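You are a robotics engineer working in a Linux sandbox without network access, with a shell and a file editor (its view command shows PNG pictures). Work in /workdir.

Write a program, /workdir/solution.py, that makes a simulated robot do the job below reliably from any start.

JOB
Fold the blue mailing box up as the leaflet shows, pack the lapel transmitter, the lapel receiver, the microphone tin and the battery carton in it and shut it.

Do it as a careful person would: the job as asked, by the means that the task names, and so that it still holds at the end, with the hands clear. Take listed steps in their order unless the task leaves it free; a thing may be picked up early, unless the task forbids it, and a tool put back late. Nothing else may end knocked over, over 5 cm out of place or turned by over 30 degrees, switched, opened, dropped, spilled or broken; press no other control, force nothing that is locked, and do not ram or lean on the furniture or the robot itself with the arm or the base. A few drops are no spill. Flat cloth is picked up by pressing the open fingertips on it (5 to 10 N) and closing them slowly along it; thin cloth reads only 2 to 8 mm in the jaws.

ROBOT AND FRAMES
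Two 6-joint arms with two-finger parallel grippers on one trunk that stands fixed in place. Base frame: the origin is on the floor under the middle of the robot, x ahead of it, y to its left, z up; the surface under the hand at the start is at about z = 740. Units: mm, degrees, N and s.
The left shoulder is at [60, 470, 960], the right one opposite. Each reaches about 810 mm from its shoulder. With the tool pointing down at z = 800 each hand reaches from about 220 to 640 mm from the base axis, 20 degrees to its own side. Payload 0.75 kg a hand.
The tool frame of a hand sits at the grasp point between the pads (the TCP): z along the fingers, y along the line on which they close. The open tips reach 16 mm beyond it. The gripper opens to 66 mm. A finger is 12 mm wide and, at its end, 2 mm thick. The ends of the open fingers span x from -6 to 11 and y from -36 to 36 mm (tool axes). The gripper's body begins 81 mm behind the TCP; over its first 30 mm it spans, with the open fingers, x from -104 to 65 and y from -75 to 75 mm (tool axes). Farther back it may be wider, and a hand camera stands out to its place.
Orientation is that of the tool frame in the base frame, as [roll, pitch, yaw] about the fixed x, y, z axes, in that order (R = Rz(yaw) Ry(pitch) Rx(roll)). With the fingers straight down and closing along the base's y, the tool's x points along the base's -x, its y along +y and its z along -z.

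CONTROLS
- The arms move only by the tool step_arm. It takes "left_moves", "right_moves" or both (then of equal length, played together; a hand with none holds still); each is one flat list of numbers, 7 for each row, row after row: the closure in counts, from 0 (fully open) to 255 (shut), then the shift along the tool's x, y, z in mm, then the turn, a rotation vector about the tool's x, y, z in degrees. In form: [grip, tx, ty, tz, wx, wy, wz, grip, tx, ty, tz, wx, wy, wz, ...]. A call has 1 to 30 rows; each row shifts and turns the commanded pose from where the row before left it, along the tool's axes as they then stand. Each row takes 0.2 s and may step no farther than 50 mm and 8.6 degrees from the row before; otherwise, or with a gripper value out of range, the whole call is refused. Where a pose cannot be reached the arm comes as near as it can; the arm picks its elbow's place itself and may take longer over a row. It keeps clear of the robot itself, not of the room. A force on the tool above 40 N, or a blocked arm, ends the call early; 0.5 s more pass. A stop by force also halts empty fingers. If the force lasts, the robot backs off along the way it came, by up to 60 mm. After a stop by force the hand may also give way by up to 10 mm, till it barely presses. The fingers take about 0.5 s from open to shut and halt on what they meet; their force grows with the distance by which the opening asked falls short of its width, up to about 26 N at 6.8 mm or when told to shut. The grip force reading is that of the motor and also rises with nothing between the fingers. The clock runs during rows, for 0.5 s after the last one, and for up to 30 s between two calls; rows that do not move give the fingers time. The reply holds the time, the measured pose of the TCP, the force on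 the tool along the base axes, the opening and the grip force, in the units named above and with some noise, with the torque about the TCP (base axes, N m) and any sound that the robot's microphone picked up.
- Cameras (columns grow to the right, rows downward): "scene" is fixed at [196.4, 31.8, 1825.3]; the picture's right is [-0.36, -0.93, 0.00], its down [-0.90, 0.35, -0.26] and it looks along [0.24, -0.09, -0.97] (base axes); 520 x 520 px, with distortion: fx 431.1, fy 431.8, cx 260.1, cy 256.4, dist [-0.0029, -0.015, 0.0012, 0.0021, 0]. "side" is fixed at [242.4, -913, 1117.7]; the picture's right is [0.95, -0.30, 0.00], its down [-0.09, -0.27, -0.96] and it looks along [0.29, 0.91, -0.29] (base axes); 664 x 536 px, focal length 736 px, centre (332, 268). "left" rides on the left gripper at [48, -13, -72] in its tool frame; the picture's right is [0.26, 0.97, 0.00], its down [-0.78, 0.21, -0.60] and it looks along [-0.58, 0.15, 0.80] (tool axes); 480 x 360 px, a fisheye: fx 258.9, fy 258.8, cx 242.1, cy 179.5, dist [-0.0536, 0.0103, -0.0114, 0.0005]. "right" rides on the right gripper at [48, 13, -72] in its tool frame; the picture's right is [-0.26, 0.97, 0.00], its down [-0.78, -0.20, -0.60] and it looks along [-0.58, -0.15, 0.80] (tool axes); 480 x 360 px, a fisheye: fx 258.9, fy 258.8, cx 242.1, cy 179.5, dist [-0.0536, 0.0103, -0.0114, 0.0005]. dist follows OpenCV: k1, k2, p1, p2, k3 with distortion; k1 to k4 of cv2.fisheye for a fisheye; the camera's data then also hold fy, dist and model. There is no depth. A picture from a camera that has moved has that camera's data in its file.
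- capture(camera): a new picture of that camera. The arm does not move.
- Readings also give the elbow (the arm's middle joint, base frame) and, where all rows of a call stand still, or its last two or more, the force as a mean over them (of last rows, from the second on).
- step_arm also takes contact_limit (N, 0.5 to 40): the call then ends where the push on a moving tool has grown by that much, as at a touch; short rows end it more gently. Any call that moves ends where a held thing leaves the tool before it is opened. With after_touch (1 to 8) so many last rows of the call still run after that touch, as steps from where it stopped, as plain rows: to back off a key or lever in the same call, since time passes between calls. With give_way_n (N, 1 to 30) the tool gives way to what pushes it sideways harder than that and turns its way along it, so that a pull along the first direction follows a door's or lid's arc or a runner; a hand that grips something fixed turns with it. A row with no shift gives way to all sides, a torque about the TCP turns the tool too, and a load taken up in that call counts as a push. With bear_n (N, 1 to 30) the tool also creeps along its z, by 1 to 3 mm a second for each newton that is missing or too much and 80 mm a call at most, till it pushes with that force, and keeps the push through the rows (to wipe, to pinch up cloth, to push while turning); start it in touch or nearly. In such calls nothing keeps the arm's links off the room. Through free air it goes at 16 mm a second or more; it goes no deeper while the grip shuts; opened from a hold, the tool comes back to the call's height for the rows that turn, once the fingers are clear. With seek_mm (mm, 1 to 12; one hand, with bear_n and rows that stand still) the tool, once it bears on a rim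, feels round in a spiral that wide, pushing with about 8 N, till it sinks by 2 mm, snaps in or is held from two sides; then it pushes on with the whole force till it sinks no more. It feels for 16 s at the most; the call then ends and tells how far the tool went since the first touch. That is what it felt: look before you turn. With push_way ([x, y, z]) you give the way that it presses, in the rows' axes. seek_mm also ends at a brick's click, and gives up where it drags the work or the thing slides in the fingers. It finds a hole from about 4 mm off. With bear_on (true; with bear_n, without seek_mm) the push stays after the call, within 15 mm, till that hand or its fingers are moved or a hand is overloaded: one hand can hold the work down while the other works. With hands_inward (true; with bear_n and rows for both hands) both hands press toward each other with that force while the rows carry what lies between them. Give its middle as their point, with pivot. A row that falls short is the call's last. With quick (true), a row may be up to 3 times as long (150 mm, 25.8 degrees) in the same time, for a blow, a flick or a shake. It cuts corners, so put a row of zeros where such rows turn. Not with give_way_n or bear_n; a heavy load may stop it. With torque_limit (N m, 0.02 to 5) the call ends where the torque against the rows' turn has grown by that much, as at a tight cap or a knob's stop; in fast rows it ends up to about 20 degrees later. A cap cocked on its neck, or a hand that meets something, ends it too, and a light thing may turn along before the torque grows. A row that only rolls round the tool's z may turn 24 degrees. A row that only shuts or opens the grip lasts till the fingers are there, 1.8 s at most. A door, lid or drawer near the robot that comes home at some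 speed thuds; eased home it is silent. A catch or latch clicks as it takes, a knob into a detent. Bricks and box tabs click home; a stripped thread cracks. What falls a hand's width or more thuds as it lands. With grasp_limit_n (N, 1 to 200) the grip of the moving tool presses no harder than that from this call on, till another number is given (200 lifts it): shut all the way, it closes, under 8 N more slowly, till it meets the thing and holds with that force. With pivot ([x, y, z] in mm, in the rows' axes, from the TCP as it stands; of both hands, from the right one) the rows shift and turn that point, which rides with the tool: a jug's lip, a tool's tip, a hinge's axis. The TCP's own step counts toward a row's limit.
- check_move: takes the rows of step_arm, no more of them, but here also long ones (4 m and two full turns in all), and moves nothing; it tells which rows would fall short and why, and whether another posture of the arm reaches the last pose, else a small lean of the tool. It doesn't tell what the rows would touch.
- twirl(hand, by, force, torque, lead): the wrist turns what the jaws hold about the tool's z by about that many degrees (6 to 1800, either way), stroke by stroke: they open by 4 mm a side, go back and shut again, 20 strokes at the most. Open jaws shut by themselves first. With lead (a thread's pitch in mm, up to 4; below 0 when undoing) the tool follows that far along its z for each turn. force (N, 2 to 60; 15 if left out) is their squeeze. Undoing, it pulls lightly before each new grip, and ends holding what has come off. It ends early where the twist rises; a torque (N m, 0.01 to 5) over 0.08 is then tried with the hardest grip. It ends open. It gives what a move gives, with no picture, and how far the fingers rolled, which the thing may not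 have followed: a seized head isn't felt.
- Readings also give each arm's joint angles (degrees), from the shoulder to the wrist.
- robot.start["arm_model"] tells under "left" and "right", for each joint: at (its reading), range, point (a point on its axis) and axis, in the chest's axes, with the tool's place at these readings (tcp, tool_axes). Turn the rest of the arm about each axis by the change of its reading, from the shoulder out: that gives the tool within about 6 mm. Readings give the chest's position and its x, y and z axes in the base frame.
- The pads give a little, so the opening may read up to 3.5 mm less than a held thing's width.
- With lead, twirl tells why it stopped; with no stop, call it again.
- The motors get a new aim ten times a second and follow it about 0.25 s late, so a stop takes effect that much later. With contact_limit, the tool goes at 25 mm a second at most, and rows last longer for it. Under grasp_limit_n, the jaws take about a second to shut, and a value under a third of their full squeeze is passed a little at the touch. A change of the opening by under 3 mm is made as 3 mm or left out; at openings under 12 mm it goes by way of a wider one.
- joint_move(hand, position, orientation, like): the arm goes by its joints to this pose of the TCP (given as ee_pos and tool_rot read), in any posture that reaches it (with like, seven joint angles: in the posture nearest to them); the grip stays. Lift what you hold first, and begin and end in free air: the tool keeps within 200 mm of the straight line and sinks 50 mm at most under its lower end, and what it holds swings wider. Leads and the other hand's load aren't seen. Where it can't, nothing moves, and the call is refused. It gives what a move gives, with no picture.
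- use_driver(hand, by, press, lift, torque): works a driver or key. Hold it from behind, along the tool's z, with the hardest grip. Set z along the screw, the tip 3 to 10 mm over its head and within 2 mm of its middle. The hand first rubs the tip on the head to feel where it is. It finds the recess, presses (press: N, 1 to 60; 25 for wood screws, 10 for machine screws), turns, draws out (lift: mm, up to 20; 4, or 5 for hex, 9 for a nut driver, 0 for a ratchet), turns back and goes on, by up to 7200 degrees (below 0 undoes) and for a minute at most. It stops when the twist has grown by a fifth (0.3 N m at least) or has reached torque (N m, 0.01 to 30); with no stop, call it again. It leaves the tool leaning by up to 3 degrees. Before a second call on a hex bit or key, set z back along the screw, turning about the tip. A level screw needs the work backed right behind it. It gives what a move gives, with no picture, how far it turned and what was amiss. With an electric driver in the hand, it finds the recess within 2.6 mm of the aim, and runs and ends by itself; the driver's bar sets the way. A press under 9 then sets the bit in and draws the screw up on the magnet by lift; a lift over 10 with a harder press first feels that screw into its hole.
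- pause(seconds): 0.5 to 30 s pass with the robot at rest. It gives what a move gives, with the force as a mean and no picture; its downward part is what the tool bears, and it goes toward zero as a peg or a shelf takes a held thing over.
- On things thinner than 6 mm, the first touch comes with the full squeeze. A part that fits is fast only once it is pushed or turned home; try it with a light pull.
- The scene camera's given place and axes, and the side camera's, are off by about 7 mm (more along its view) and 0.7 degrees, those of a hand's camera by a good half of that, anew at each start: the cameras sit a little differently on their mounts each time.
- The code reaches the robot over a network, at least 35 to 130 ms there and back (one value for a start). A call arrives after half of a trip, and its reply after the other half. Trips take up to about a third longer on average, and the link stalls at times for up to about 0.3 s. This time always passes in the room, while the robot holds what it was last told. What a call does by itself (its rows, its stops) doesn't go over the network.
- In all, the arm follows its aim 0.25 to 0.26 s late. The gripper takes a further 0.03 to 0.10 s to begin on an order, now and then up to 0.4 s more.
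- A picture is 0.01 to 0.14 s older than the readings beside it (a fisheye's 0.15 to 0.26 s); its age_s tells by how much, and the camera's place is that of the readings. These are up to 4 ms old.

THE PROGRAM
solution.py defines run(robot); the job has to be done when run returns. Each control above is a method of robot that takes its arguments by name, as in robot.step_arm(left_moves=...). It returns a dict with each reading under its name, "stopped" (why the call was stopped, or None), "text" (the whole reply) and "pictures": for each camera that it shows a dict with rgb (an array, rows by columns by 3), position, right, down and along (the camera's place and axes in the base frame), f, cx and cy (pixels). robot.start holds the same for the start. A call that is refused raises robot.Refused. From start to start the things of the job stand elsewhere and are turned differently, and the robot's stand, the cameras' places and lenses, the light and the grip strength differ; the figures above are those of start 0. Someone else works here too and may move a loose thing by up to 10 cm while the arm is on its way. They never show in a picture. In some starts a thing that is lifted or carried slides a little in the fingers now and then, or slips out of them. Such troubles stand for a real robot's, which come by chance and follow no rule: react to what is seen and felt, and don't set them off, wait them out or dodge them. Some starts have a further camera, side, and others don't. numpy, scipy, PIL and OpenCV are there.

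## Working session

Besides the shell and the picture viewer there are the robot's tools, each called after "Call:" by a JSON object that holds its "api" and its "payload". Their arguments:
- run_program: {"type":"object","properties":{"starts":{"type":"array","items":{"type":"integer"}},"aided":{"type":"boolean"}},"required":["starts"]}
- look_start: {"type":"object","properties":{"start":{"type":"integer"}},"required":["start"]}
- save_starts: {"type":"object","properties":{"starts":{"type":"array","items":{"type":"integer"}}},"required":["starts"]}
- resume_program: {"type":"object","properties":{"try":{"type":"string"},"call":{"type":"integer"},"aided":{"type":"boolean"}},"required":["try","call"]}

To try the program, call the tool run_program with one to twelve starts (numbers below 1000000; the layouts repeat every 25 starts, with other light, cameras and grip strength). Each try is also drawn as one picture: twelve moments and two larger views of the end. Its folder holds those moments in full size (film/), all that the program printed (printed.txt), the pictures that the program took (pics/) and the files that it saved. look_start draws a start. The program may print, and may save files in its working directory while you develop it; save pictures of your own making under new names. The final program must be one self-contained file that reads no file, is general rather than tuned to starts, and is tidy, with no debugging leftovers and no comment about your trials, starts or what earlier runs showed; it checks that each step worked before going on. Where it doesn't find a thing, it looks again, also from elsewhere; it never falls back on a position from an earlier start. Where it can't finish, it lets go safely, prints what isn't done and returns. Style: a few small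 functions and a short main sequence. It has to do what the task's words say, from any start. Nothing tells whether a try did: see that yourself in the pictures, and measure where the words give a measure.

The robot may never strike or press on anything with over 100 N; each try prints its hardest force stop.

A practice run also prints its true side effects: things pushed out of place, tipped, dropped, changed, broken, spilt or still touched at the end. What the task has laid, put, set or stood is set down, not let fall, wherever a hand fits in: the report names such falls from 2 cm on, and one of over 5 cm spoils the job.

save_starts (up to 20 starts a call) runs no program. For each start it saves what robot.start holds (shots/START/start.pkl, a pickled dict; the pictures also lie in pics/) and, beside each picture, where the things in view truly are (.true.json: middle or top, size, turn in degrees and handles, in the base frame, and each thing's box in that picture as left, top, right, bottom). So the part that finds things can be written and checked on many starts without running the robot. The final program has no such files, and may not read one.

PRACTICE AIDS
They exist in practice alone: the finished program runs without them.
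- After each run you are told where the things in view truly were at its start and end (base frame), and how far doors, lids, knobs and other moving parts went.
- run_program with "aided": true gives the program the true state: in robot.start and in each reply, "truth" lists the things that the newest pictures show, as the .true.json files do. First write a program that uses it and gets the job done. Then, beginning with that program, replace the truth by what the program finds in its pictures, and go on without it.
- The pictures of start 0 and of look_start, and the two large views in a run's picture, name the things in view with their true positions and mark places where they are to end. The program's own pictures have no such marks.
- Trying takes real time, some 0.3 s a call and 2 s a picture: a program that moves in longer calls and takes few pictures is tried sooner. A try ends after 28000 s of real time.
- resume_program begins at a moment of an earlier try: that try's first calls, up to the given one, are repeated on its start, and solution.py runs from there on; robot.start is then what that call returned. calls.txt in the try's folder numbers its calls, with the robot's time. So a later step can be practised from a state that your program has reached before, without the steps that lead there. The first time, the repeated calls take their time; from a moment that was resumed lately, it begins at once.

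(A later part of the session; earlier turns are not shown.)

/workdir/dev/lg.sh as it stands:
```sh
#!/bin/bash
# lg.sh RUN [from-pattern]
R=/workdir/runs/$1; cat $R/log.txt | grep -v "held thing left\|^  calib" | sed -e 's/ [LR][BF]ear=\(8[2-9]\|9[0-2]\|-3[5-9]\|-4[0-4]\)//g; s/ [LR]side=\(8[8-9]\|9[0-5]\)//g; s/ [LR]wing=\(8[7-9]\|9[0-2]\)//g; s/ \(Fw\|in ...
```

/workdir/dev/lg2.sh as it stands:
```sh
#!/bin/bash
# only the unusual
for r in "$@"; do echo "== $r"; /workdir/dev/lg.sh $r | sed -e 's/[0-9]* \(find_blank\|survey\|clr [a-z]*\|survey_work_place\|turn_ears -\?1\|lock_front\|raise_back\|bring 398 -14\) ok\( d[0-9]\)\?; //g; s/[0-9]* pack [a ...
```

Call:
{"api": "run_program", "payload": {"starts": [62,68,72,61,63,66,57,59], "aided": true}}

```text
start 62: the program ran to its end; ended at 1268 s after 599 calls; force stops 1, the hardest at 40 N; side effects: none; picture: runs/112_start62/film.png
truly, at the start (base frame, mm): blue mailing box middle [438.0, -47.0, 741.0], turned -15.0 degrees; lapel transmitter middle [385.0, -338.0, 750.0], turned -3.0 degrees; blue mailing box inside top [438.0, -45.0, 743.0], turned -15.0 degrees; lapel receiver middle [473.0, -421.0, 750.0], turned -102.0 degrees; microphone tin middle [313.0, 323.0, 749.0], turned -106.0 degrees; battery carton middle [470.0, 432.0, 748.0], turned -41.0 degrees; blue mailing box left back ear middle [342.0, 90.0, 741.0], turned to 0.0 degrees (shut 90.0, open 0.0); blue mailing box left lid wing middle [379.0, 191.0, 741.0], turned to 0.0 degrees (shut 90.0, open 0.0); blue mailing box left front ear middle [286.0, -118.0, 741.0], turned to -0.0 degrees (shut 90.0, open 0.0); blue mailing box front wall middle [410.0, -152.0, 741.0], turned to -0.0 degrees (shut 90.0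, open 0.0); blue mailing box wall top middle [402.0, -180.0, 741.0], turned to -0.0 degrees (shut 90.0, open 0.0); blue mailing box inner wall middle [395.0, -209.0, 741.0], turned to -0.0 degrees (shut 90.0, open 0.0); blue mailing box left side middle [314.0, -14.0, 741.0], turned to 0.0 degrees (shut 90.0, open 0.0); blue mailing box back wall middle [466.0, 58.0, 741.0], turned to -0.0 degrees (shut 90.0, open 0.0); blue mailing box lid middle [492.0, 157.0, 741.0], turned to 0.0 degrees (shut 90.0, open 0.0); blue mailing box lid flap middle [517.0, 252.0, 741.0], turned to 0.0 degrees (shut 90.0, open 0.0)
truly, at the end (base frame, mm): blue mailing box middle [421.0, -32.0, 741.0], turned -1.0 degrees; lapel transmitter middle [464.0, -55.0, 753.0], turned -91.0 degrees; blue mailing box inside top [421.0, -30.0, 743.0], turned -1.0 degrees; lapel receiver middle [380.0, -56.0, 753.0], turned -90.0 degrees; microphone tin middle [462.0, 0.0, 752.0], turned -174.0 degrees; battery carton middle [380.0, -2.0, 751.0], turned -92.0 degrees; blue mailing box left front ear middle [347.0, -108.0, 768.0], turned to 89.6 degrees (shut 90.0, open 0.0); blue mailing box wall top middle [419.0, -110.0, 795.0], turned to 89.4 degrees (shut 90.0, open 0.0); blue mailing box front wall middle [419.0, -114.0, 768.0], turned to 89.5 degrees (shut 90.0, open 0.0); blue mailing box inner wall middle [419.0, -107.0, 769.0], turned to 89.9 degrees (shut 90.0, open 0.0); blue mailing box lid flap middle [420.0, -102.0, 767.0], turned to 85.4 degrees (shut 90.0, open 0.0)
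truly, parts that move: blue mailing box left back ear turns from 90 (shut) to 0 (open) degrees: 0 at the start, -69.1 to 153.6 on the way, 89.5 at the end; blue mailing box left lid wing turns from 90 (shut) to 0 (open) degrees: 0 at the start, 0 to 147.3 on the way, 88.1 at the end; blue mailing box left front ear turns from 90 (shut) to 0 (open) degrees: -0 at the start, -69.1 to 152.7 on the way, 89.6 at the end; blue mailing box front wall turns from 90 (shut) to 0 (open) degrees: -0 at the start, -0 to 90.6 on the way, 89.5 at the end; blue mailing box wall top turns from 90 (shut) to 0 (open) degrees: -0 at the start, -0 to 97.8 on the way, 89.4 at the end; blue mailing box inner wall turns from 90 (shut) to 0 (open) degrees: -0 at the start, -0 to 110.2 on the way, 89.9 at the end; blue mailing box left side turns from 90 (shut) to 0 (open) degrees: 0 at the start, 0 to 158 on the way, 89.9 at the end; blue mailing box back wall turns from 90 (shut) to 0 (open) degrees: -0 at the start, -0.1 to 90.5 on the way, 87.8 at the end

start 68: the program ran to its end; ended at 1167 s after 557 calls; force stops 0; side effects: none; picture: runs/112_start68/film.png
truly, at the start (base frame, mm): blue mailing box middle [438.0, 66.0, 741.0], turned -6.0 degrees; lapel transmitter middle [564.0, -338.0, 750.0], turned -118.0 degrees; blue mailing box inside top [439.0, 68.0, 743.0], turned -6.0 degrees; lapel receiver middle [270.0, -272.0, 750.0], turned -46.0 degrees; microphone tin middle [294.0, 415.0, 749.0], turned -38.0 degrees; battery carton middle [497.0, 513.0, 748.0], turned -133.0 degrees; blue mailing box left front ear middle [299.0, -27.0, 741.0], turned to -0.0 degrees (shut 90.0, open 0.0); blue mailing box inner wall middle [420.0, -101.0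, 741.0], turned to -0.0 degrees (shut 90.0, open 0.0); blue mailing box wall top middle [423.0, -71.0, 741.0], turned to -0.0 degrees (shut 90.0, open 0.0); blue mailing box front wall middle [427.0, -42.0, 741.0], turned to -0.0 degrees (shut 90.0, open 0.0); blue mailing box left side middle [311.0, 80.0, 741.0], turned to 0.0 degrees (shut 90.0, open 0.0); blue mailing box left back ear middle [323.0, 187.0, 741.0], turned to 0.0 degrees (shut 90.0, open 0.0); blue mailing box left lid wing middle [345.0, 292.0, 741.0], turned to 0.0 degrees (shut 90.0, open 0.0); blue mailing box back wall middle [450.0, 174.0, 741.0], turned to -0.0 degrees (shut 90.0, open 0.0); blue mailing box lid middle [462.0, 276.0, 741.0], turned to 0.0 degrees (shut 90.0, open 0.0); blue mailing box right front ear middle [554.0, -55.0, 741.0], turned to -0.0 degrees (shut 90.0, open 0.0)
truly, at the end (base frame, mm): blue mailing box middle [416.0, -24.0, 741.0], turned 0.0 degrees; lapel transmitter middle [458.0, -46.0, 753.0], turned -90.0 degrees; blue mailing box inside top [416.0, -22.0, 743.0], turned 0.0 degrees; lapel receiver middle [374.0, -48.0, 753.0], turned -90.0 degrees; microphone tin middle [452.0, 13.0, 752.0], turned -108.0 degrees; battery carton middle [370.0, 7.0, 751.0], turned -93.0 degrees; blue mailing box left front ear middle [344.0, -102.0, 768.0], turned to 89.6 degrees (shut 90.0, open 0.0); blue mailing box wall top middle [416.0, -102.0, 795.0], turned to 89.0 degrees (shut 90.0, open 0.0); blue mailing box front wall middle [416.0, -105.0, 768.0], turned to 89.5 degrees (shut 90.0, open 0.0); blue mailing box inner wall middle [416.0, -98.0, 769.0], turned to 90.2 degrees (shut 90.0, open 0.0); blue mailing box lid flap middle [416.0, -94.0, 766.0],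 turned to 85.3 degrees (shut 90.0, open 0.0)
truly, parts that move: blue mailing box left front ear turns from 90 (shut) to 0 (open) degrees: -0 at the start, -69.2 to 153.3 on the way, 89.6 at the end; blue mailing box inner wall turns from 90 (shut) to 0 (open) degrees: -0 at the start, -0 to 110.3 on the way, 90.2 at the end; blue mailing box wall top turns from 90 (shut) to 0 (open) degrees: -0 at the start, -0 to 97 on the way, 89 at the end; blue mailing box front wall turns from 90 (shut) to 0 (open) degrees: -0 at the start, -0 to 90.6 on the way, 89.5 at the end; blue mailing box left side turns from 90 (shut) to 0 (open) degrees: 0 at the start, 0 to 158 on the way, 89.8 at the end; blue mailing box left back ear turns from 90 (shut) to 0 (open) degrees: 0 at the start, -69.1 to 154.1 on the way, 89.5 at the end; blue mailing box left lid wing turns from 90 (shut) to 0 (open) degrees: 0 at the start, 0 to 145.4 on the way, 88.1 at the end; blue mailing box back wall turns from 90 (shut) to 0 (open) degrees: -0 at the start, -0.1 to 90.5 on the way, 88.2 at the end

start 72: the program ran to its end; ended at 784 s after 359 calls; force stops 9, the hardest at 47 N; side effects: none; picture: runs/112_start72/film.png
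truly, at the start (base frame, mm): blue mailing box middle [411.0, -75.0, 741.0], turned 25.0 degrees; lapel transmitter middle [605.0, -430.0, 750.0], turned 44.0 degrees; blue mailing box inside top [410.0, -73.0, 743.0], turned 25.0 degrees; lapel receiver middle [377.0, -322.0, 750.0], turned 25.0 degrees; microphone tin middle [400.0, 299.0, 749.0], turned 74.0 degrees; battery carton middle [596.0, 369.0, 748.0], turned -138.0 degrees; blue mailing box lid middle [321.0, 117.0, 741.0], turned to -0.0 degrees (shut 90.0, open 0.0); blue mailing box back wall middle [365.0, 23.0, 741.0], turned to -0.0 degrees (shut 90.0, open 0.0); blue mailing box right lid wing middle [426.0, 170.0, 741.0], turned to 0.0 degrees (shut 90.0, open 0.0); blue mailing box left lid wing middle [213.0, 70.0, 741.0], turned to 0.0 degrees (shut 90.0, open 0.0); blue mailing box lid flap middle [279.0, 206.0, 741.0], turned to 0.0 degrees (shut 90.0, open 0.0); blue mailing box right back ear middle [481.0, 77.0, 741.0], turned to 0.0 degrees (shut 90.0, open 0.0); blue mailing box left back ear middle [249.0, -31.0, 741.0], turned to 0.0 degrees (shut 90.0, open 0.0); blue mailing box right side middle [527.0, -20.0, 741.0], turned to 0.0 degrees (shut 90.0, open 0.0); blue mailing box left side middle [294.0, -129.0, 741.0], turned to 0.0 degrees (shut 90.0, open 0.0); blue mailing box left front ear middle [340.0, -226.0, 741.0], turned to -0.0 degrees (shut 90.0, open 0.0)
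truly, at the end (base frame, mm): blue mailing box middle [423.0, -29.0, 741.0], turned 0.0 degrees; lapel transmitter middle [462.0, -435.0, 750.0], turned 49.0 degrees; blue mailing box inside top [423.0, -27.0, 743.0], turned 0.0 degrees; lapel receiver middle [420.0, -526.0, 750.0], turned 49.0 degrees; microphone tin middle [419.0, 441.0, 749.0], turned 101.0 degrees; battery carton middle [522.0, 442.0, 748.0], turned -127.0 degrees; blue mailing box lid flap middle [421.0, 281.0, 742.0], turned to 0.2 degrees (shut 90.0, open 0.0); blue mailing box left lid wing middle [304.0, 185.0, 742.0], turned to 0.2 degrees (shut 90.0, open 0.0); blue mailing box inner wall middle [423.0, -196.0, 742.0], turned to 0.1 degrees (shut 90.0, open 0.0); blue mailing box lid middle [421.0, 183.0, 741.0], turned to -0.0 degrees (shut 90.0, open 0.0); blue mailing box wall top middle [423.0, -167.0, 742.0], turned to 0.2 degrees (shut 90.0, open 0.0); blue mailing box left front ear middle [348.0, -109.0, 771.0], turned to 87.2 degrees (shut 90.0, open 0.0); blue mailing box front wall middle [423.0, -137.0, 742.0], turned to 0.0 degrees (shut 90.0, open 0.0); blue mailing box left back ear middle [298.0, 71.0, 766.0], turned to -41.2 degrees (shut 90.0, open 0.0)
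truly, parts that move: blue mailing box lid turns from 90 (shut) to 0 (open) degrees: -0 at the start, -0.2 to 0.1 on the way, -0 at the end; blue mailing box back wall turns from 90 (shut) to 0 (open) degrees: -0 at the start, -0.2 to 0.2 on the way, 0 at the end; blue mailing box right lid wing turns from 90 (shut) to 0 (open) degrees: 0 at the start, 0 to 0.3 on the way, 0.2 at the end; blue mailing box left lid wing turns from 90 (shut) to 0 (open) degrees: 0 at the start, 0 to 0.3 on the way, 0.2 at the end; blue mailing box lid flap turns from 90 (shut) to 0 (open) degrees: 0 at the start, 0 to 0.3 on the way, 0.2 at the end; blue mailing box right back ear turns from 90 (shut) to 0 (open) degrees: 0 at the start, -70.4 to 151.9 on the way, 89.6 at the end; blue mailing box left back ear turns from 90 (shut) to 0 (open) degrees: 0 at the start, -72.8 to 0.1 on the way, -41.2 at the end; blue mailing box right side turns from 90 (shut) to 0 (open) degrees: 0 at the start, 0 to 158.4 on the way, 86.7 at the end
Stopped: stopped in row 4 (left hand): the force on the tool passed its limit at 47 N (the readings are from after the stop); the commanded pose is now the measured one. Not done: turn the ears in, roll the front wall in and lock its tabs, fold the back wall up, fold the lid's wings, fold the lid's flap, set the box ready for packing, pack the lapel transmitter, pack the lapel receiver, pack the microphone tin, pack the battery carton, shut the lid.

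start 61: the program ran to its end; ended at 1196 s after 567 calls; force stops 1, the hardest at 40 N; side effects: none; picture: runs/112_start61/film.png
truly, at the start (base frame, mm): blue mailing box middle [439.0, 167.0, 741.0], turned -174.0 degrees; lapel transmitter middle [425.0, -308.0, 750.0], turned 4.0 degrees; blue mailing box inside top [440.0, 166.0, 743.0], turned -174.0 degrees; lapel receiver middle [280.0, -326.0, 750.0], turned 88.0 degrees; microphone tin middle [252.0, 352.0, 749.0], turned -31.0 degrees; battery carton middle [395.0, 462.0, 748.0], turned 70.0 degrees; blue mailing box front wall middle [428.0, 275.0, 741.0], turned to -0.0 degrees (shut 90.0, open 0.0); blue mailing box wall top middle [424.0, 305.0, 741.0], turned to -0.0 degrees (shut 90.0, open 0.0); blue mailing box inner wall middle [421.0, 334.0, 741.0], turned to -0.0 degrees (shut 90.0, open 0.0); blue mailing box right front ear middle [300.0, 260.0, 741.0], turned to -0.0 degrees (shut 90.0, open 0.0); blue mailing box right lid wing middle [346.0, -59.0, 741.0], turned to 0.0 degrees (shut 90.0, open 0.0); blue mailing box left front ear middle [555.0, 288.0, 741.0], turned to -0.0 degrees (shut 90.0, open 0.0); blue mailing box right side middle [312.0, 153.0, 741.0], turned to 0.0 degrees (shut 90.0, open 0.0); blue mailing box right back ear middle [324.0, 46.0, 741.0], turned to 0.0 degrees (shut 90.0, open 0.0); blue mailing box lid middle [462.0, -43.0, 741.0], turned to 0.0 degrees (shut 90.0, open 0.0); blue mailing box lid flap middle [473.0, -141.0, 741.0], turned to 0.0 degrees (shut 90.0, open 0.0)
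truly, at the end (base frame, mm): blue mailing box middle [413.0, -8.0, 741.0], turned -179.0 degrees; lapel transmitter middle [455.0, -31.0, 753.0], turned -88.0 degrees; blue mailing box inside top [413.0, -9.0, 743.0], turned -179.0 degrees; lapel receiver middle [366.0, -35.0, 753.0], turned 91.0 degrees; microphone tin middle [452.0, 28.0, 752.0], turned -85.0 degrees; battery carton middle [370.0, 22.0, 751.0], turned 89.0 degrees; blue mailing box right back ear middle [343.0, -88.0, 768.0], turned to 89.5 degrees (shut 90.0, open 0.0); blue mailing box right front ear middle [340.0, 69.0, 768.0], turned to 89.6 degrees (shut 90.0, open 0.0); blue mailing box wall top middle [412.0, 71.0, 795.0], turned to 89.7 degrees (shut 90.0, open 0.0); blue mailing box back wall middle [415.0, -90.0, 768.0], turned to 87.7 degrees (shut 90.0, open 0.0)
truly, parts that move: blue mailing box front wall turns from 90 (shut) to 0 (open) degrees: -0 at the start, -0 to 90.5 on the way, 89.5 at the end; blue mailing box wall top turns from 90 (shut) to 0 (open) degrees: -0 at the start, -0 to 97.4 on the way, 89.7 at the end; blue mailing box inner wall turns from 90 (shut) to 0 (open) degrees: -0 at the start, -0 to 110.9 on the way, 89.5 at the end; blue mailing box right front ear turns from 90 (shut) to 0 (open) degrees: -0 at the start, -71.3 to 152.2 on the way, 89.6 at the end; blue mailing box right lid wing turns from 90 (shut) to 0 (open) degrees: 0 at the start, 0 to 148 on the way, 88.1 at the end; blue mailing box left front ear turns from 90 (shut) to 0 (open) degrees: -0 at the start, -66.4 to 151.3 on the way, 89.6 at the end; blue mailing box right side turns from 90 (shut) to 0 (open) degrees: 0 at the start, 0 to 158.7 on the way, 89.9 at the end; blue mailing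 box right back ear turns from 90 (shut) to 0 (open) degrees: 0 at the start, -71.3 to 154.3 on the way, 89.5 at the end

start 63: the program ran to its end; ended at 1201 s after 566 calls; force stops 0; side effects: none; picture: runs/112_start63/film.png
truly, at the start (base frame, mm): blue mailing box middle [452.0, 107.0, 741.0], turned 154.0 degrees; lapel transmitter middle [563.0, -224.0, 750.0], turned 60.0 degrees; blue mailing box inside top [451.0, 105.0, 743.0], turned 154.0 degrees; lapel receiver middle [399.0, -309.0, 750.0], turned 69.0 degrees; microphone tin middle [367.0, 455.0, 749.0], turned -19.0 degrees; battery carton middle [581.0, 460.0, 748.0], turned 91.0 degrees; blue mailing box inner wall middle [524.0, 258.0, 741.0], turned to -0.0 degrees (shut 90.0, open 0.0); blue mailing box right front ear middle [383.0, 259.0, 741.0], turned to -0.0 degrees (shut 90.0, open 0.0); blue mailing box wall top middle [511.0, 232.0, 741.0], turned to -0.0 degrees (shut 90.0, open 0.0); blue mailing box right lid wing middle [253.0, -36.0, 741.0], turned to 0.0 degrees (shut 90.0, open 0.0); blue mailing box front wall middle [498.0, 205.0, 741.0], turned to -0.0 degrees (shut 90.0, open 0.0); blue mailing box lid middle [360.0, -83.0, 741.0], turned to 0.0 degrees (shut 90.0, open 0.0); blue mailing box right back ear middle [290.0, 66.0, 741.0], turned to 0.0 degrees (shut 90.0, open 0.0); blue mailing box lid flap middle [317.0, -172.0, 741.0], turned to 0.0 degrees (shut 90.0, open 0.0); blue mailing box back wall middle [405.0, 9.0, 741.0], turned to -0.0 degrees (shut 90.0, open 0.0); blue mailing box right side middle [336.0, 163.0, 741.0], turned to 0.0 degrees (shut 90.0, open 0.0)
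truly, at the end (base frame, mm): blue mailing box middle [409.0, -3.0, 741.0], turned -178.0 degrees; lapel transmitter middle [448.0, -27.0, 753.0], turned 91.0 degrees; blue mailing box inside top [409.0, -5.0, 743.0], turned -178.0 degrees; lapel receiver middle [363.0, -29.0, 753.0], turned 91.0 degrees; microphone tin middle [449.0, 36.0, 752.0], turned -105.0 degrees; battery carton middle [365.0, 27.0, 751.0], turned 92.0 degrees; blue mailing box right back ear middle [340.0, -84.0, 768.0], turned to 89.5 degrees (shut 90.0, open 0.0); blue mailing box right front ear middle [334.0, 73.0, 768.0], turned to 89.6 degrees (shut 90.0, open 0.0); blue mailing box wall top middle [406.0, 75.0, 795.0], turned to 90.0 degrees (shut 90.0, open 0.0)
truly, parts that move: blue mailing box inner wall turns from 90 (shut) to 0 (open) degrees: -0 at the start, -0 to 110.7 on the way, 89.2 at the end; blue mailing box right front ear turns from 90 (shut) to 0 (open) degrees: -0 at the start, -70.9 to 151.7 on the way, 89.6 at the end; blue mailing box wall top turns from 90 (shut) to 0 (open) degrees: -0 at the start, -0 to 97.3 on the way, 90 at the end; blue mailing box right lid wing turns from 90 (shut) to 0 (open) degrees: 0 at the start, 0 to 147.5 on the way, 88.1 at the end; blue mailing box front wall turns from 90 (shut) to 0 (open) degrees: -0 at the start, -0 to 90.6 on the way, 89.5 at the end; blue mailing box lid turns from 90 (shut) to 0 (open) degrees: 0 at the start, -0.9 to 94.3 on the way, 93.9 at the end; blue mailing box right back ear turns from 90 (shut) to 0 (open) degrees: 0 at the start, -70.9 to 153.5 on the way, 89.5 at the end; blue mailing box lid flap turns from 90 (shut) to 0 (open) degrees: 0 at the start, 0 to 126.7 on the way, 85.8 at the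 end

start 66: the program ran to its end; ended at 1334 s after 628 calls; force stops 0; side effects: none; picture: runs/112_start66/film.png
truly, at the start (base frame, mm): blue mailing box middle [479.0, 66.0, 741.0], turned 164.0 degrees; lapel transmitter middle [566.0, -394.0, 750.0], turned -9.0 degrees; blue mailing box inside top [479.0, 65.0, 743.0], turned 164.0 degrees; lapel receiver middle [376.0, -395.0, 750.0], turned -72.0 degrees; microphone tin middle [324.0, 358.0, 749.0], turned -9.0 degrees; battery carton middle [590.0, 309.0, 748.0], turned 67.0 degrees; blue mailing box lid middle [419.0, -136.0, 741.0], turned to 0.0 degrees (shut 90.0, open 0.0); blue mailing box lid flap middle [392.0, -231.0, 741.0], turned to 0.0 degrees (shut 90.0, open 0.0); blue mailing box right lid wing middle [306.0, -106.0, 741.0], turned to 0.0 degrees (shut 90.0, open 0.0); blue mailing box left lid wing middle [531.0, -173.0, 741.0], turned to 0.0 degrees (shut 90.0, open 0.0); blue mailing box back wall middle [449.0, -37.0, 741.0], turned to -0.0 degrees (shut 90.0, open 0.0); blue mailing box right side middle [356.0, 103.0, 741.0], turned to 0.0 degrees (shut 90.0, open 0.0); blue mailing box right back ear middle [326.0, 0.0, 741.0], turned to 0.0 degrees (shut 90.0, open 0.0); blue mailing box right front ear middle [387.0, 206.0, 741.0], turned to -0.0 degrees (shut 90.0, open 0.0); blue mailing box left back ear middle [572.0, -73.0, 741.0], turned to 0.0 degrees (shut 90.0, open 0.0); blue mailing box front wall middle [510.0, 170.0, 741.0], turned to -0.0 degrees (shut 90.0, open 0.0)
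truly, at the end (base frame, mm): blue mailing box middle [408.0, -12.0, 741.0], turned -179.0 degrees; lapel transmitter middle [454.0, -35.0, 753.0], turned -89.0 degrees; blue mailing box inside top [408.0, -13.0, 743.0], turned -179.0 degrees; lapel receiver middle [364.0, -35.0, 753.0], turned -89.0 degrees; microphone tin middle [450.0, 29.0, 752.0], turned -51.0 degrees; battery carton middle [362.0, 19.0, 751.0], turned 90.0 degrees; blue mailing box right back ear middle [337.0, -91.0, 768.0], turned to 89.5 degrees (shut 90.0, open 0.0); blue mailing box right front ear middle [335.0, 66.0, 768.0], turned to 89.6 degrees (shut 90.0, open 0.0); blue mailing box back wall middle [410.0, -94.0, 768.0], turned to 87.7 degrees (shut 90.0, open 0.0); blue mailing box wall top middle [407.0, 67.0, 795.0], turned to 88.9 degrees (shut 90.0, open 0.0)
truly, parts that move: blue mailing box lid turns from 90 (shut) to 0 (open) degrees: 0 at the start, -1 to 94.7 on the way, 94.7 at the end; blue mailing box lid flap turns from 90 (shut) to 0 (open) degrees: 0 at the start, 0 to 118.7 on the way, 85.1 at the end; blue mailing box right lid wing turns from 90 (shut) to 0 (open) degrees: 0 at the start, 0 to 149.9 on the way, 88.5 at the end; blue mailing box left lid wing turns from 90 (shut) to 0 (open) degrees: 0 at the start, 0 to 159 on the way, 88.1 at the end; blue mailing box back wall turns from 90 (shut) to 0 (open) degrees: -0 at the start, -0.3 to 90.5 on the way, 87.7 at the end; blue mailing box right side turns from 90 (shut) to 0 (open) degrees: 0 at the start, 0 to 158.8 on the way, 89.9 at the end; blue mailing box right back ear turns from 90 (shut) to 0 (open) degrees: 0 at the start, -71.6 to 153 on the way, 89.5 at the end; blue mailing box right front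 ear turns from 90 (shut) to 0 (open) degrees: -0 at the start, -71.7 to 150.3 on the way, 89.6 at the end

start 57: the program ran to its end; ended at 1182 s after 547 calls; force stops 0; side effects: none; picture: runs/112_start57/film.png
truly, at the start (base frame, mm): blue mailing box middle [424.0, 38.0, 741.0], turned -9.0 degrees; lapel transmitter middle [374.0, -306.0, 750.0], turned 45.0 degrees; blue mailing box inside top [425.0, 40.0, 743.0], turned -9.0 degrees; lapel receiver middle [544.0, -331.0, 750.0], turned -29.0 degrees; microphone tin middle [694.0, 319.0, 749.0], turned -38.0 degrees; battery carton middle [475.0, 491.0, 748.0], turned -116.0 degrees; blue mailing box wall top middle [403.0, -99.0, 741.0], turned to -0.0 degrees (shut 90.0, open 0.0); blue mailing box inner wall middle [398.0, -128.0, 741.0], turned to -0.0 degrees (shut 90.0, open 0.0); blue mailing box left front ear middle [281.0, -48.0, 741.0], turned to -0.0 degrees (shut 90.0, open 0.0); blue mailing box front wall middle [408.0, -69.0, 741.0], turned to -0.0 degrees (shut 90.0, open 0.0); blue mailing box left side middle [298.0, 58.0, 741.0], turned to 0.0 degrees (shut 90.0, open 0.0); blue mailing box left lid wing middle [341.0, 268.0, 741.0], turned to 0.0 degrees (shut 90.0, open 0.0); blue mailing box left back ear middle [314.0, 164.0, 741.0], turned to 0.0 degrees (shut 90.0, open 0.0); blue mailing box lid middle [457.0, 247.0, 741.0], turned to 0.0 degrees (shut 90.0, open 0.0); blue mailing box right front ear middle [534.0, -88.0, 741.0], turned to -0.0 degrees (shut 90.0, open 0.0); blue mailing box back wall middle [441.0, 145.0, 741.0], turned to -0.0 degrees (shut 90.0, open 0.0)
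truly, at the end (base frame, mm): blue mailing box middle [412.0, -25.0, 741.0], turned -1.0 degrees; lapel transmitter middle [447.0, -50.0, 753.0], turned 89.0 degrees; blue mailing box inside top [412.0, -23.0, 743.0], turned -1.0 degrees; lapel receiver middle [371.0, -50.0, 753.0], turned -92.0 degrees; microphone tin middle [450.0, 11.0, 752.0], turned -69.0 degrees; battery carton middle [365.0, 5.0, 751.0], turned -90.0 degrees; blue mailing box left front ear middle [339.0, -103.0, 768.0], turned to 89.6 degrees (shut 90.0, open 0.0); blue mailing box wall top middle [411.0, -104.0, 795.0], turned to 89.7 degrees (shut 90.0, open 0.0); blue mailing box front wall middle [411.0, -107.0, 768.0], turned to 89.5 degrees (shut 90.0, open 0.0); blue mailing box inner wall middle [411.0, -100.0, 768.0], turned to 89.5 degrees (shut 90.0, open 0.0); blue mailing box lid flap middle [411.0, -95.0, 767.0], turned to 85.3 degrees (shut 90.0, open 0.0)
truly, parts that move: blue mailing box wall top turns from 90 (shut) to 0 (open) degrees: -0 at the start, -0 to 97.4 on the way, 89.7 at the end; blue mailing box inner wall turns from 90 (shut) to 0 (open) degrees: -0 at the start, -0 to 110.2 on the way, 89.5 at the end; blue mailing box left front ear turns from 90 (shut) to 0 (open) degrees: -0 at the start, -71.4 to 150 on the way, 89.6 at the end; blue mailing box front wall turns from 90 (shut) to 0 (open) degrees: -0 at the start, -0 to 90.5 on the way, 89.5 at the end; blue mailing box left side turns from 90 (shut) to 0 (open) degrees: 0 at the start, 0 to 158.7 on the way, 89.9 at the end; blue mailing box left lid wing turns from 90 (shut) to 0 (open) degrees: 0 at the start, 0 to 145.5 on the way, 88.1 at the end; blue mailing box left back ear turns from 90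 (shut) to 0 (open) degrees: 0 at the start, -71.4 to 153.4 on the way, 89.5 at the end; blue mailing box lid turns from 90 (shut) to 0 (open) degrees: 0 at the start, -1.2 to 94.7 on the way, 94.4 at the end

start 59: the program ran to its end; ended at 1283 s after 590 calls; force stops 0; side effects: none; picture: runs/112_start59/film.png
truly, at the start (base frame, mm): blue mailing box middle [362.0, 77.0, 741.0], turned -12.0 degrees; lapel transmitter middle [373.0, -286.0, 750.0], turned 49.0 degrees; blue mailing box inside top [362.0, 79.0, 743.0], turned -12.0 degrees; lapel receiver middle [541.0, -254.0, 750.0], turned 1.0 degrees; microphone tin middle [664.0, 331.0, 749.0], turned -170.0 degrees; battery carton middle [316.0, 447.0, 748.0], turned -45.0 degrees; blue mailing box back wall middle [385.0, 183.0, 741.0], turned to -0.0 degrees (shut 90.0, open 0.0); blue mailing box lid middle [407.0, 284.0, 741.0], turned to 0.0 degrees (shut 90.0, open 0.0); blue mailing box left back ear middle [260.0, 209.0, 741.0], turned to 0.0 degrees (shut 90.0, open 0.0); blue mailing box inner wall middle [327.0, -87.0, 741.0], turned to -0.0 degrees (shut 90.0, open 0.0); blue mailing box wall top middle [333.0, -58.0, 741.0], turned to -0.0 degrees (shut 90.0, open 0.0); blue mailing box front wall middle [339.0, -29.0, 741.0], turned to -0.0 degrees (shut 90.0, open 0.0); blue mailing box left lid wing middle [292.0, 312.0, 741.0], turned to 0.0 degrees (shut 90.0, open 0.0); blue mailing box left front ear middle [214.0, -1.0, 741.0], turned to -0.0 degrees (shut 90.0, open 0.0); blue mailing box right back ear middle [510.0, 155.0, 741.0], turned to 0.0 degrees (shut 90.0, open 0.0); blue mailing box left side middle [237.0, 104.0, 741.0], turned to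 0.0 degrees (shut 90.0, open 0.0)
truly, at the end (base frame, mm): blue mailing box middle [419.0, -28.0, 741.0], turned 0.0 degrees; lapel transmitter middle [452.0, -52.0, 753.0], turned 94.0 degrees; blue mailing box inside top [419.0, -26.0, 743.0], turned 0.0 degrees; lapel receiver middle [375.0, -55.0, 753.0], turned -90.0 degrees; microphone tin middle [455.0, 3.0, 752.0], turned 163.0 degrees; battery carton middle [375.0, -1.0, 751.0], turned -93.0 degrees; blue mailing box left front ear middle [346.0, -106.0, 768.0], turned to 89.6 degrees (shut 90.0, open 0.0); blue mailing box wall top middle [418.0, -106.0, 795.0], turned to 89.8 degrees (shut 90.0, open 0.0); blue mailing box front wall middle [418.0, -110.0, 768.0], turned to 89.5 degrees (shut 90.0, open 0.0); blue mailing box inner wall middle [418.0, -102.0, 768.0], turned to 89.4 degrees (shut 90.0, open 0.0); blue mailing box lid flap middle [418.0, -98.0, 766.0], turned to 85.2 degrees (shut 90.0, open 0.0)
truly, parts that move: blue mailing box back wall turns from 90 (shut) to 0 (open) degrees: -0 at the start, -0.2 to 90.5 on the way, 87.7 at the end; blue mailing box lid turns from 90 (shut) to 0 (open) degrees: 0 at the start, -1.7 to 94.7 on the way, 94.6 at the end; blue mailing box left back ear turns from 90 (shut) to 0 (open) degrees: 0 at the start, -71 to 155.4 on the way, 89.5 at the end; blue mailing box inner wall turns from 90 (shut) to 0 (open) degrees: -0 at the start, -0 to 109 on the way, 89.4 at the end; blue mailing box wall top turns from 90 (shut) to 0 (open) degrees: -0 at the start, -0 to 97.3 on the way, 89.8 at the end; blue mailing box front wall turns from 90 (shut) to 0 (open) degrees: -0 at the start, -0 to 90.5 on the way, 89.5 at the end; blue mailing box left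 lid wing turns from 90 (shut) to 0 (open) degrees: 0 at the start, 0 to 149.3 on the way, 88.1 at the end; blue mailing box left front ear turns from 90 (shut) to 0 (open) degrees: -0 at the start, -71 to 153.8 on the way, 89.6 at the end
```

```bash
cd /workdir; dev/lg2.sh 112_start{62,68,61,63,66,57,59}; echo; dev/lg.sh 112_start72
```

```text
== 112_start62
34 clr transmitter; spot scene tin 0.98 [301 328 -30.5] err [-12 5 0]; spot scene carton 0.83 [455 437 51] err [-15 5 2]; ok; 50 clr receiver; spot scene tin 0.98 [301 328 -30.5] err [-12 5 0]; spot scene carton 0.83 [455 437 51] err [-15 5 2]; ok; 51 clr tin; spot scene tin 0.98 [301 328 -30.5] err [-12 5 0]; spot scene carton 0.82 [455 437 51] err [-15 5 2]; spot left tin 0.98 [302 328 -30.4] err [-11 5 0]; spot left tin 0.98 [409 530 9.8] err [-16 8 0]; ok; 64 clr carton; spot scene tin 0.72 [412 527 9.2] err [-13 5 0]; spot scene carton 0.83 [455 437 51] err [-15 5 2]; ok; 110 side 1 ok L12; 152 side -1; covered side- 0.99; TROUBLE 191 the side has not stayed folded') [441, -81] -3 Lside=9; 197 side -1 ok L5 L4; 228 turn_ears -1 ok  Lside=87; 291 roll_front; 323 {'stopped in row 1 (left hand)': 'F 40 N; 326 click; ok; 366 wing 1 ok L8; 408 wing -1 ok L9; 451 flap ok L6  flap=60; 483 bring_between_hands ok  flap=60; 498 pack transmitter; spot scene tin 0.76 [411 526 9.1] err [-14 4 0]; spot scene carton 0.82 [455 435 51] err [-15 3 2]; off [-3 -1]; ok  flap=60; 512 pack receiver; spot scene tin 0.79 [411 526 9.1] err [-14 4 0]; spot scene carton 0.82 [455 435 48] err [-15 3 -1]; off [0 -3]; ok  flap=60; 526 pack tin; spot scene tin 0.81 [411 526 9.1] err [-14 4 0]; spot scene carton 0.83 [455 436 51] err [-15 4 2]; spot left tin 0.97 [409 529 9.6] err [-16 7 0]; off [-1 -6]; ok  flap=60; 540 pack carton; spot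 scene carton 0.83 [454 435 54] err [-16 3 5]; spot left carton 0
== 112_start68
63 clr tin; spot scene receiver 0.45 NOT FOUND; ok; 76 clr carton; spot scene receiver 0.45 NOT FOUND; ok; 122 side 1 ok L10; 162 side -1 ok L6; 223 turn_ears 1 ok  Lside=87; 251 roll_front; 285 click; ok; 325 wing 1 ok L9; 368 wing -1 ok L7  Lwing=86; 409 flap ok L6  Lwing=86 flap=61; 441 bring_between_hands ok  Lwing=86 flap=60; 456 pack transmitter; spot scene receiver 0.45 NOT FOUND; off [-3 -1]; ok  Lwing=86 flap=60; 470 pack receiver; spot scene receiver 0.45 NOT FOUND; off [-2 -3]; ok  Lwing=86 flap=60; [-4 -3] [-5 -2] 512 shut; 539 t 90 68 111; 541 t 89 74 112; 543 t 88 79 111; ok  flap=85; 
== 112_start61
34 clr transmitter; TROUBLE 42 the transmitter is not in the fingers') [439, 167] -174; 133 side 1 ok L9; 172 side -1 ok L6; 212 turn_ears -1 ok  Lside=87; 261 roll_front; 293 {'stopped in row 1 (right hand)': 'F 40 N; 296 click; ok; 308 back; covered flap 0.05; ok; 336 wing 1 ok L9; 379 wing -1 ok L7; 420 flap ok L5; 451 bring_between_hands ok; [-3 5] [-7 2] [-3 3] [-3 3] 522 shut; 549 t 90 69 114; 551 t 89 76 114; 553 t 89 78 112; ok  Bw=88; 
== 112_start63
50 clr receiver; spot right receiver 0.66 [388 -530 141] err [5 -5 1]; ok; 63 clr tin; spot scene receiver 0.61 [389 -532 135] err [6 -7 -5]; ok; 64 clr carton; spot scene receiver 0.60 [388 -532 135] err [5 -7 -5]; ok; 129 side 1 ok L10; 169 side -1 ok L6; 265 roll_front; 299 click; ok; 339 wing 1 ok L10; 383 wing -1 ok L7; 424 flap ok L7  flap=63; 450 bring_between_hands ok  flap=62; 465 pack transmitter; spot scene receiver 0.71 [389 -531 135] err [6 -6 -5]; spot right transmitter 0.91 [448.4 -34.3 -3 ] err [10.4 -0.3 -2 ]; off [-7 4]; ok  flap=62; 479 pack receiver; spot scene receiver 0.71 [387 -530 138] err [4 -5 -2]; spot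 right receiver 0.64 [388 -528 141] err [5 -3 1]; spot right receiver 0.93 [363.4 -32.3 0 ] err [10.4 -0.3 1 ]; off [-7 4]; ok  flap=62; [-1 6] [-3 4] 521 shut; 548 t 89 74 110; 550 t 89 77 108; 552 t 89 80 106; ok; 
== 112_start66
50 clr receiver; TROUBLE 55 the receiver is not in the fingers') [479, 66] 164; 74 clr tin; TROUBLE 82 the tin is not in the fingers') [479, 66] 164; 166 side 1 ok L10; 220 side -1 ok L6; 260 turn_ears -1 ok  Lside=87; 316 roll_front; 350 click; ok; 390 wing 1 ok L10; 441 wing -1 ok L6; 481 flap ok L5; 505 bring_between_hands ok; [0 4] [-4 5] [0 7] [-5 4] 583 shut; 610 t 88 76 105; 612 t 87 80 103; 614 t 87 83 98; ok  Bw=88; 
== 112_start57
34 clr transmitter; spot right transmitter 0.95 [429 -443 141] err [10 -2 1]; ok; 122 side 1 ok L10; 162 side -1 ok L6; 251 roll_front; 285 click; ok; 325 wing 1 ok L9; 368 wing -1 ok L6  Lwing=86; 408 flap ok L4  Lwing=86 flap=61; 431 bring_between_hands ok  Lwing=86 flap=60; 446 pack transmitter; spot right transmitter 0.91 [449.5 -39.2 3 ] err [11.5 1.8 3 ]; off [-10 -3]; ok  Lwing=86 flap=60; [-0 -3] [-5 -2] [-7 -4] 502 shut; 529 t 89 75 110; 531 t 88 79 108; 533 t 88 82 101; ok  flap=85; 
== 112_start59
123 side 1 ok L10; 163 side -1 ok L7; 260 roll_front; 294 click; ok  wtop=92; 334 wing 1 ok L9; 384 wing -1 ok L6; 424 flap ok L4  flap=61; 447 bring_between_hands ok  flap=60; [-11 -3] [-3 -4] 490 pack tin; TROUBLE 499 the tin is not in the fingers') [408, -22] 2 Bw=2 lid=-2 flap=60; 505 pack tin; TROUBLE 511 the tin is not in the fingers') [408, -22] 2 Bw=2 lid=-2 flap=60; [-6 -8] [-4 -5] 545 shut; 572 t 86 79 101; 574 t 87 82 97; 576 t 87 84 92; ok  flap=85; 

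0 find_blank ok; 4 survey ok; 34 clr transmitter; spot scene receiver 0.62 [380. -325. 117.] err [3. -3. 2.]; ok; 50 clr receiver; spot scene receiver 0.61 [380. -325. 117.] err [3. -3. 2.]; ok; 63 clr tin ok; 76 clr carton ok; 89 survey_work_place ok d2; 134 raise_side 1; !! call 151 {'stopped in row 8 (left hand)': 'F 40 N; ok d1 L12; 184 raise_side -1 ok d1 L6; 224 turn_ears -1 ok; 245 turn_ears 1; !! call 270 {'stopped in row 5 (left hand)': 'F 40 N; !! call 271 {'stopped in row 4 (left hand)': 'F 41 N; TROUBLE 271 Trouble('stopped in row 4 (left hand): F 41 N; 277 turn_ears 1; !! call 302 {'stopped in row 4 (left hand)': 'F 40 N; !! call 303 {'stopped in row 3 (left hand)': 'F 46 N; TROUBLE 303 Trouble('stopped in row 3 (left hand): F 46 N; 309 turn_ears 1; !! call 327 {'stopped in row 4 (left hand)': 'F 41 N; !! call 328 {'stopped in row 4 (left hand)': 'F 43 N; TROUBLE 328 Trouble('stopped in row 4 (left hand): F 43 N; 334 turn_ears 1; !! call 352 {'stopped in row 4 (left hand)': 'F 42 N; !! call 353 {'stopped in row 4 (left hand)': 'F 47 N; TROUBLE 353 Trouble('stopped in row 4 (left hand): F 47 N; 
Stopped: stopped in row 4 (left hand): the force on the tool passed its limit at 47 N (the readings are from after the stop); the commanded pose is now the measured one. Not done: turn the ears in, roll the front wall in and lock its tabs, fold the back wall up, fold the lid's wings, fold the lid's flap, set the box ready for packing, pack the lapel transmitter, pack the lapel receiver, pack the microphone tin, pack the battery carton, shut the lid.
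```

View /workdir/runs/112_start72/film.png

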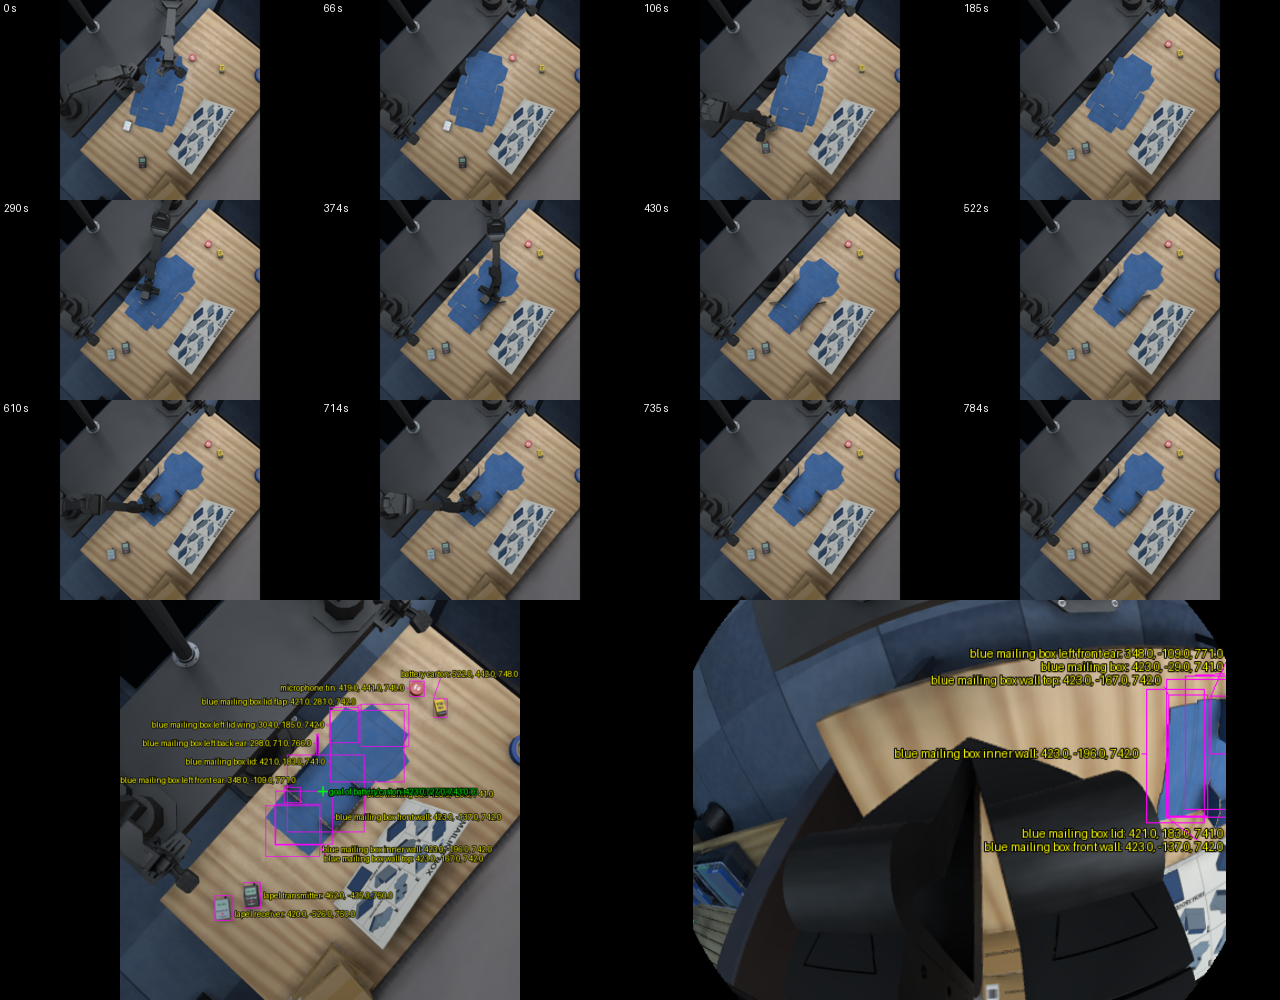

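```bash
cd /workdir; python3 dev/fl.py 112_start72 258 276; grep -n "calib" runs/112_start72/log.txt; python3 dev/fl.py 112_start72 145 153; for r in 62 68 57; do echo; grep calib runs/112_start$r/log.txt | tail -1; done; cat dev/fl.py
```

```text
261 _tm  R* F[0 0 3] p[0 0 0] e[-3 -2 4] w0
262 _tm  R* F[-2 -5 22] p[0 0 -14] e[-2 -1 0] w0 q[39 40 99 60 26 -88]
264 _tm  L* F[-8 6 6] p[0 0 0] e[1 2 6] w0 R  F[-2 -4 22] p[0 0 -14] e[-2 -1 0] w0 q[39 40 99 60 26 -88]
265 _tm  L* F[12 -6 -5] p[-1 -1 0] e[0 0 1] w0 R  F[-2 -3 21] p[0 0 -14] e[-2 -1 0] w0
266 _tm  L* F[-7 7 5] p[1 -1 0] e[1 0 1] w0 R  F[-2 -3 20] p[0 0 -14] e[-2 -1 0] w0
268 _tm  L* F[-1 1 -6] p[0 0 0] e[-1 0 1] w0 R  F[-1 -3 22] p[0 0 -14] e[-2 -1 0] w0
269 _tm  L* F[-2 3 7] p[0 0 0] e[-4 2 4] w0 R  F[-2 -3 22] p[0 0 -14] e[-2 -1 0] w0 q[39 40 99 60 26 -88]
270 _tm  L* F[0 0 -1] p[1 -1 0] e[-75 -24 17] w0 R  F[2 0 3] p[0 0 -14] e[1 -3 0] w0
271 _tm  L* F[-1 3 3] p[1 -1 0] e[-75 -24 17] w0 R* F[2 1 3] p[0 0 -14] e[2 -3 0] w0
272 _tm  L* F[0 0 -5] p[0 0 0] e[-1 1 -3] w0
273 _tm  L* F[4 -1 1] p[0 0 0] e[-2 0 -2] w0
275 _tm  R* F[-1 -2 -6] p[0 0 0] e[-1 -1 -2] w0
276 _tm  R* F[5 2 2] p[0 0 0] e[-2 0 0] w0
4:  calib [-0.5  0.  -0.4  2.4  1.6  2.5  6.5  2.9 -0.2] [-0.  -0.2 -0.2  0.2 -2.3 -2.2 -6.  -0.3 -2.5] place err [ 2.8  1.6 -0.1]
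17:  calib [-0.6 -0.  -0.5  2.4  1.6  2.5  6.   2.  -1.8] [-0.2 -0.1 -0.   0.2 -2.2 -2.3 -5.9  1.7 -1.3] place err [ 4.1 -0.6  0.1]
146 _tm  L* F[0 2 3] p[0 0 0] e[-3 -1 1] w0
147 _tm  L* F[-3 5 25] p[0 0 -17] e[-4 1 -1] w0 q[64 55 68 -2 18 -2]
149 _tm  L  F[-3 5 24] p[0 0 -17] e[-4 1 -1] w0 q[64 55 68 -2 18 -2] R* F[-9 -4 3] p[0 0 0] e[-4 0 -2] w65
150 _tm  L  F[-2 4 22] p[0 0 -17] e[-4 1 -1] w0 q[64 55 68 -2 18 -2] R* F[4 -2 12] p[0 0 -5] e[0 0 1] w64
151 _tm  L* F[3 -6 -1] p[10 0 -17] e[-3 -1 0] w0 R* F[-4 -2 1] p[-19 -1 -5] e[-1 -1 2] w65
152 _tm  L* F[-10 6 20] p[10 0 -17] e[-3 -1 -1] w0 q[64 56 68 -3 18 -1] R* F[12 -1 7] p[-19 -1 -5] e[-2 -2 2] w66
153 _tm  L  F[-11 8 22] p[10 0 -17] e[-3 -1 -1] w0 q[64 56 68 -4 18 -1] R* F[0 -6 0] p[-19 -1 1] e[-2 -3 3] w66

  calib [ 0.5  0.5 -0.  -4.6  3.6 -1.6 -2.8 -2.5 -0.3] [-0.2 -0.3 -0.3  5.6  1.1  1.2  5.3 -7.5  1.4] place err [-6.4  3.4  1.1]

  calib [ 0.5 -0.1 -0.2 -2.5 -0.6  1.1 -5.5 -2.9 -3.6] [ 0.1 -0.3 -0.1  2.   0.7  0.5  6.4 -4.2 -1.9] place err [ 1.5 -0.6  0.6]

  calib [-0.1  0.3 -0.4 -0.6 -0.8 -0.1 -1.5  1.3 -1.6] [-0.6 -0.4  0.5  2.4 -0.3  0.8  5.7  0.6 -0.5] place err [3.9 1.  0. ]
import sys,json,numpy as np
np.set_printoptions(precision=0,suppress=True,linewidth=200)
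run=sys.argv[1]; lo=int(sys.argv[2]); hi=int(sys.argv[3]); thr=float(sys.argv[4]) if len(sys.argv)>4 else 0
f=lambda v:'['+' '.join('%d'%round(x) for x in np.ravel(v))+']'
for l in open('/workdir/runs/%s/forces.txt'%run):
    c,fn,mv,L,R=json.loads(l)
    if not lo<=c<=hi: continue
    s=''
    for n,m,a in zip('LR',mv,(L,R)):
        F=np.linalg.norm(a[0])
        if F>=thr and (m or np.any(a[1])): s+=' %s%s F%s p%s e%s w%d'%(n,'*' if m else ' ',f(a[0]),f(a[1]),f(a[4]),a[3])+(' q'+f(np.delete(a[2],2)) if F>22 else '')
    if s: print(c,fn[-1],s)
```

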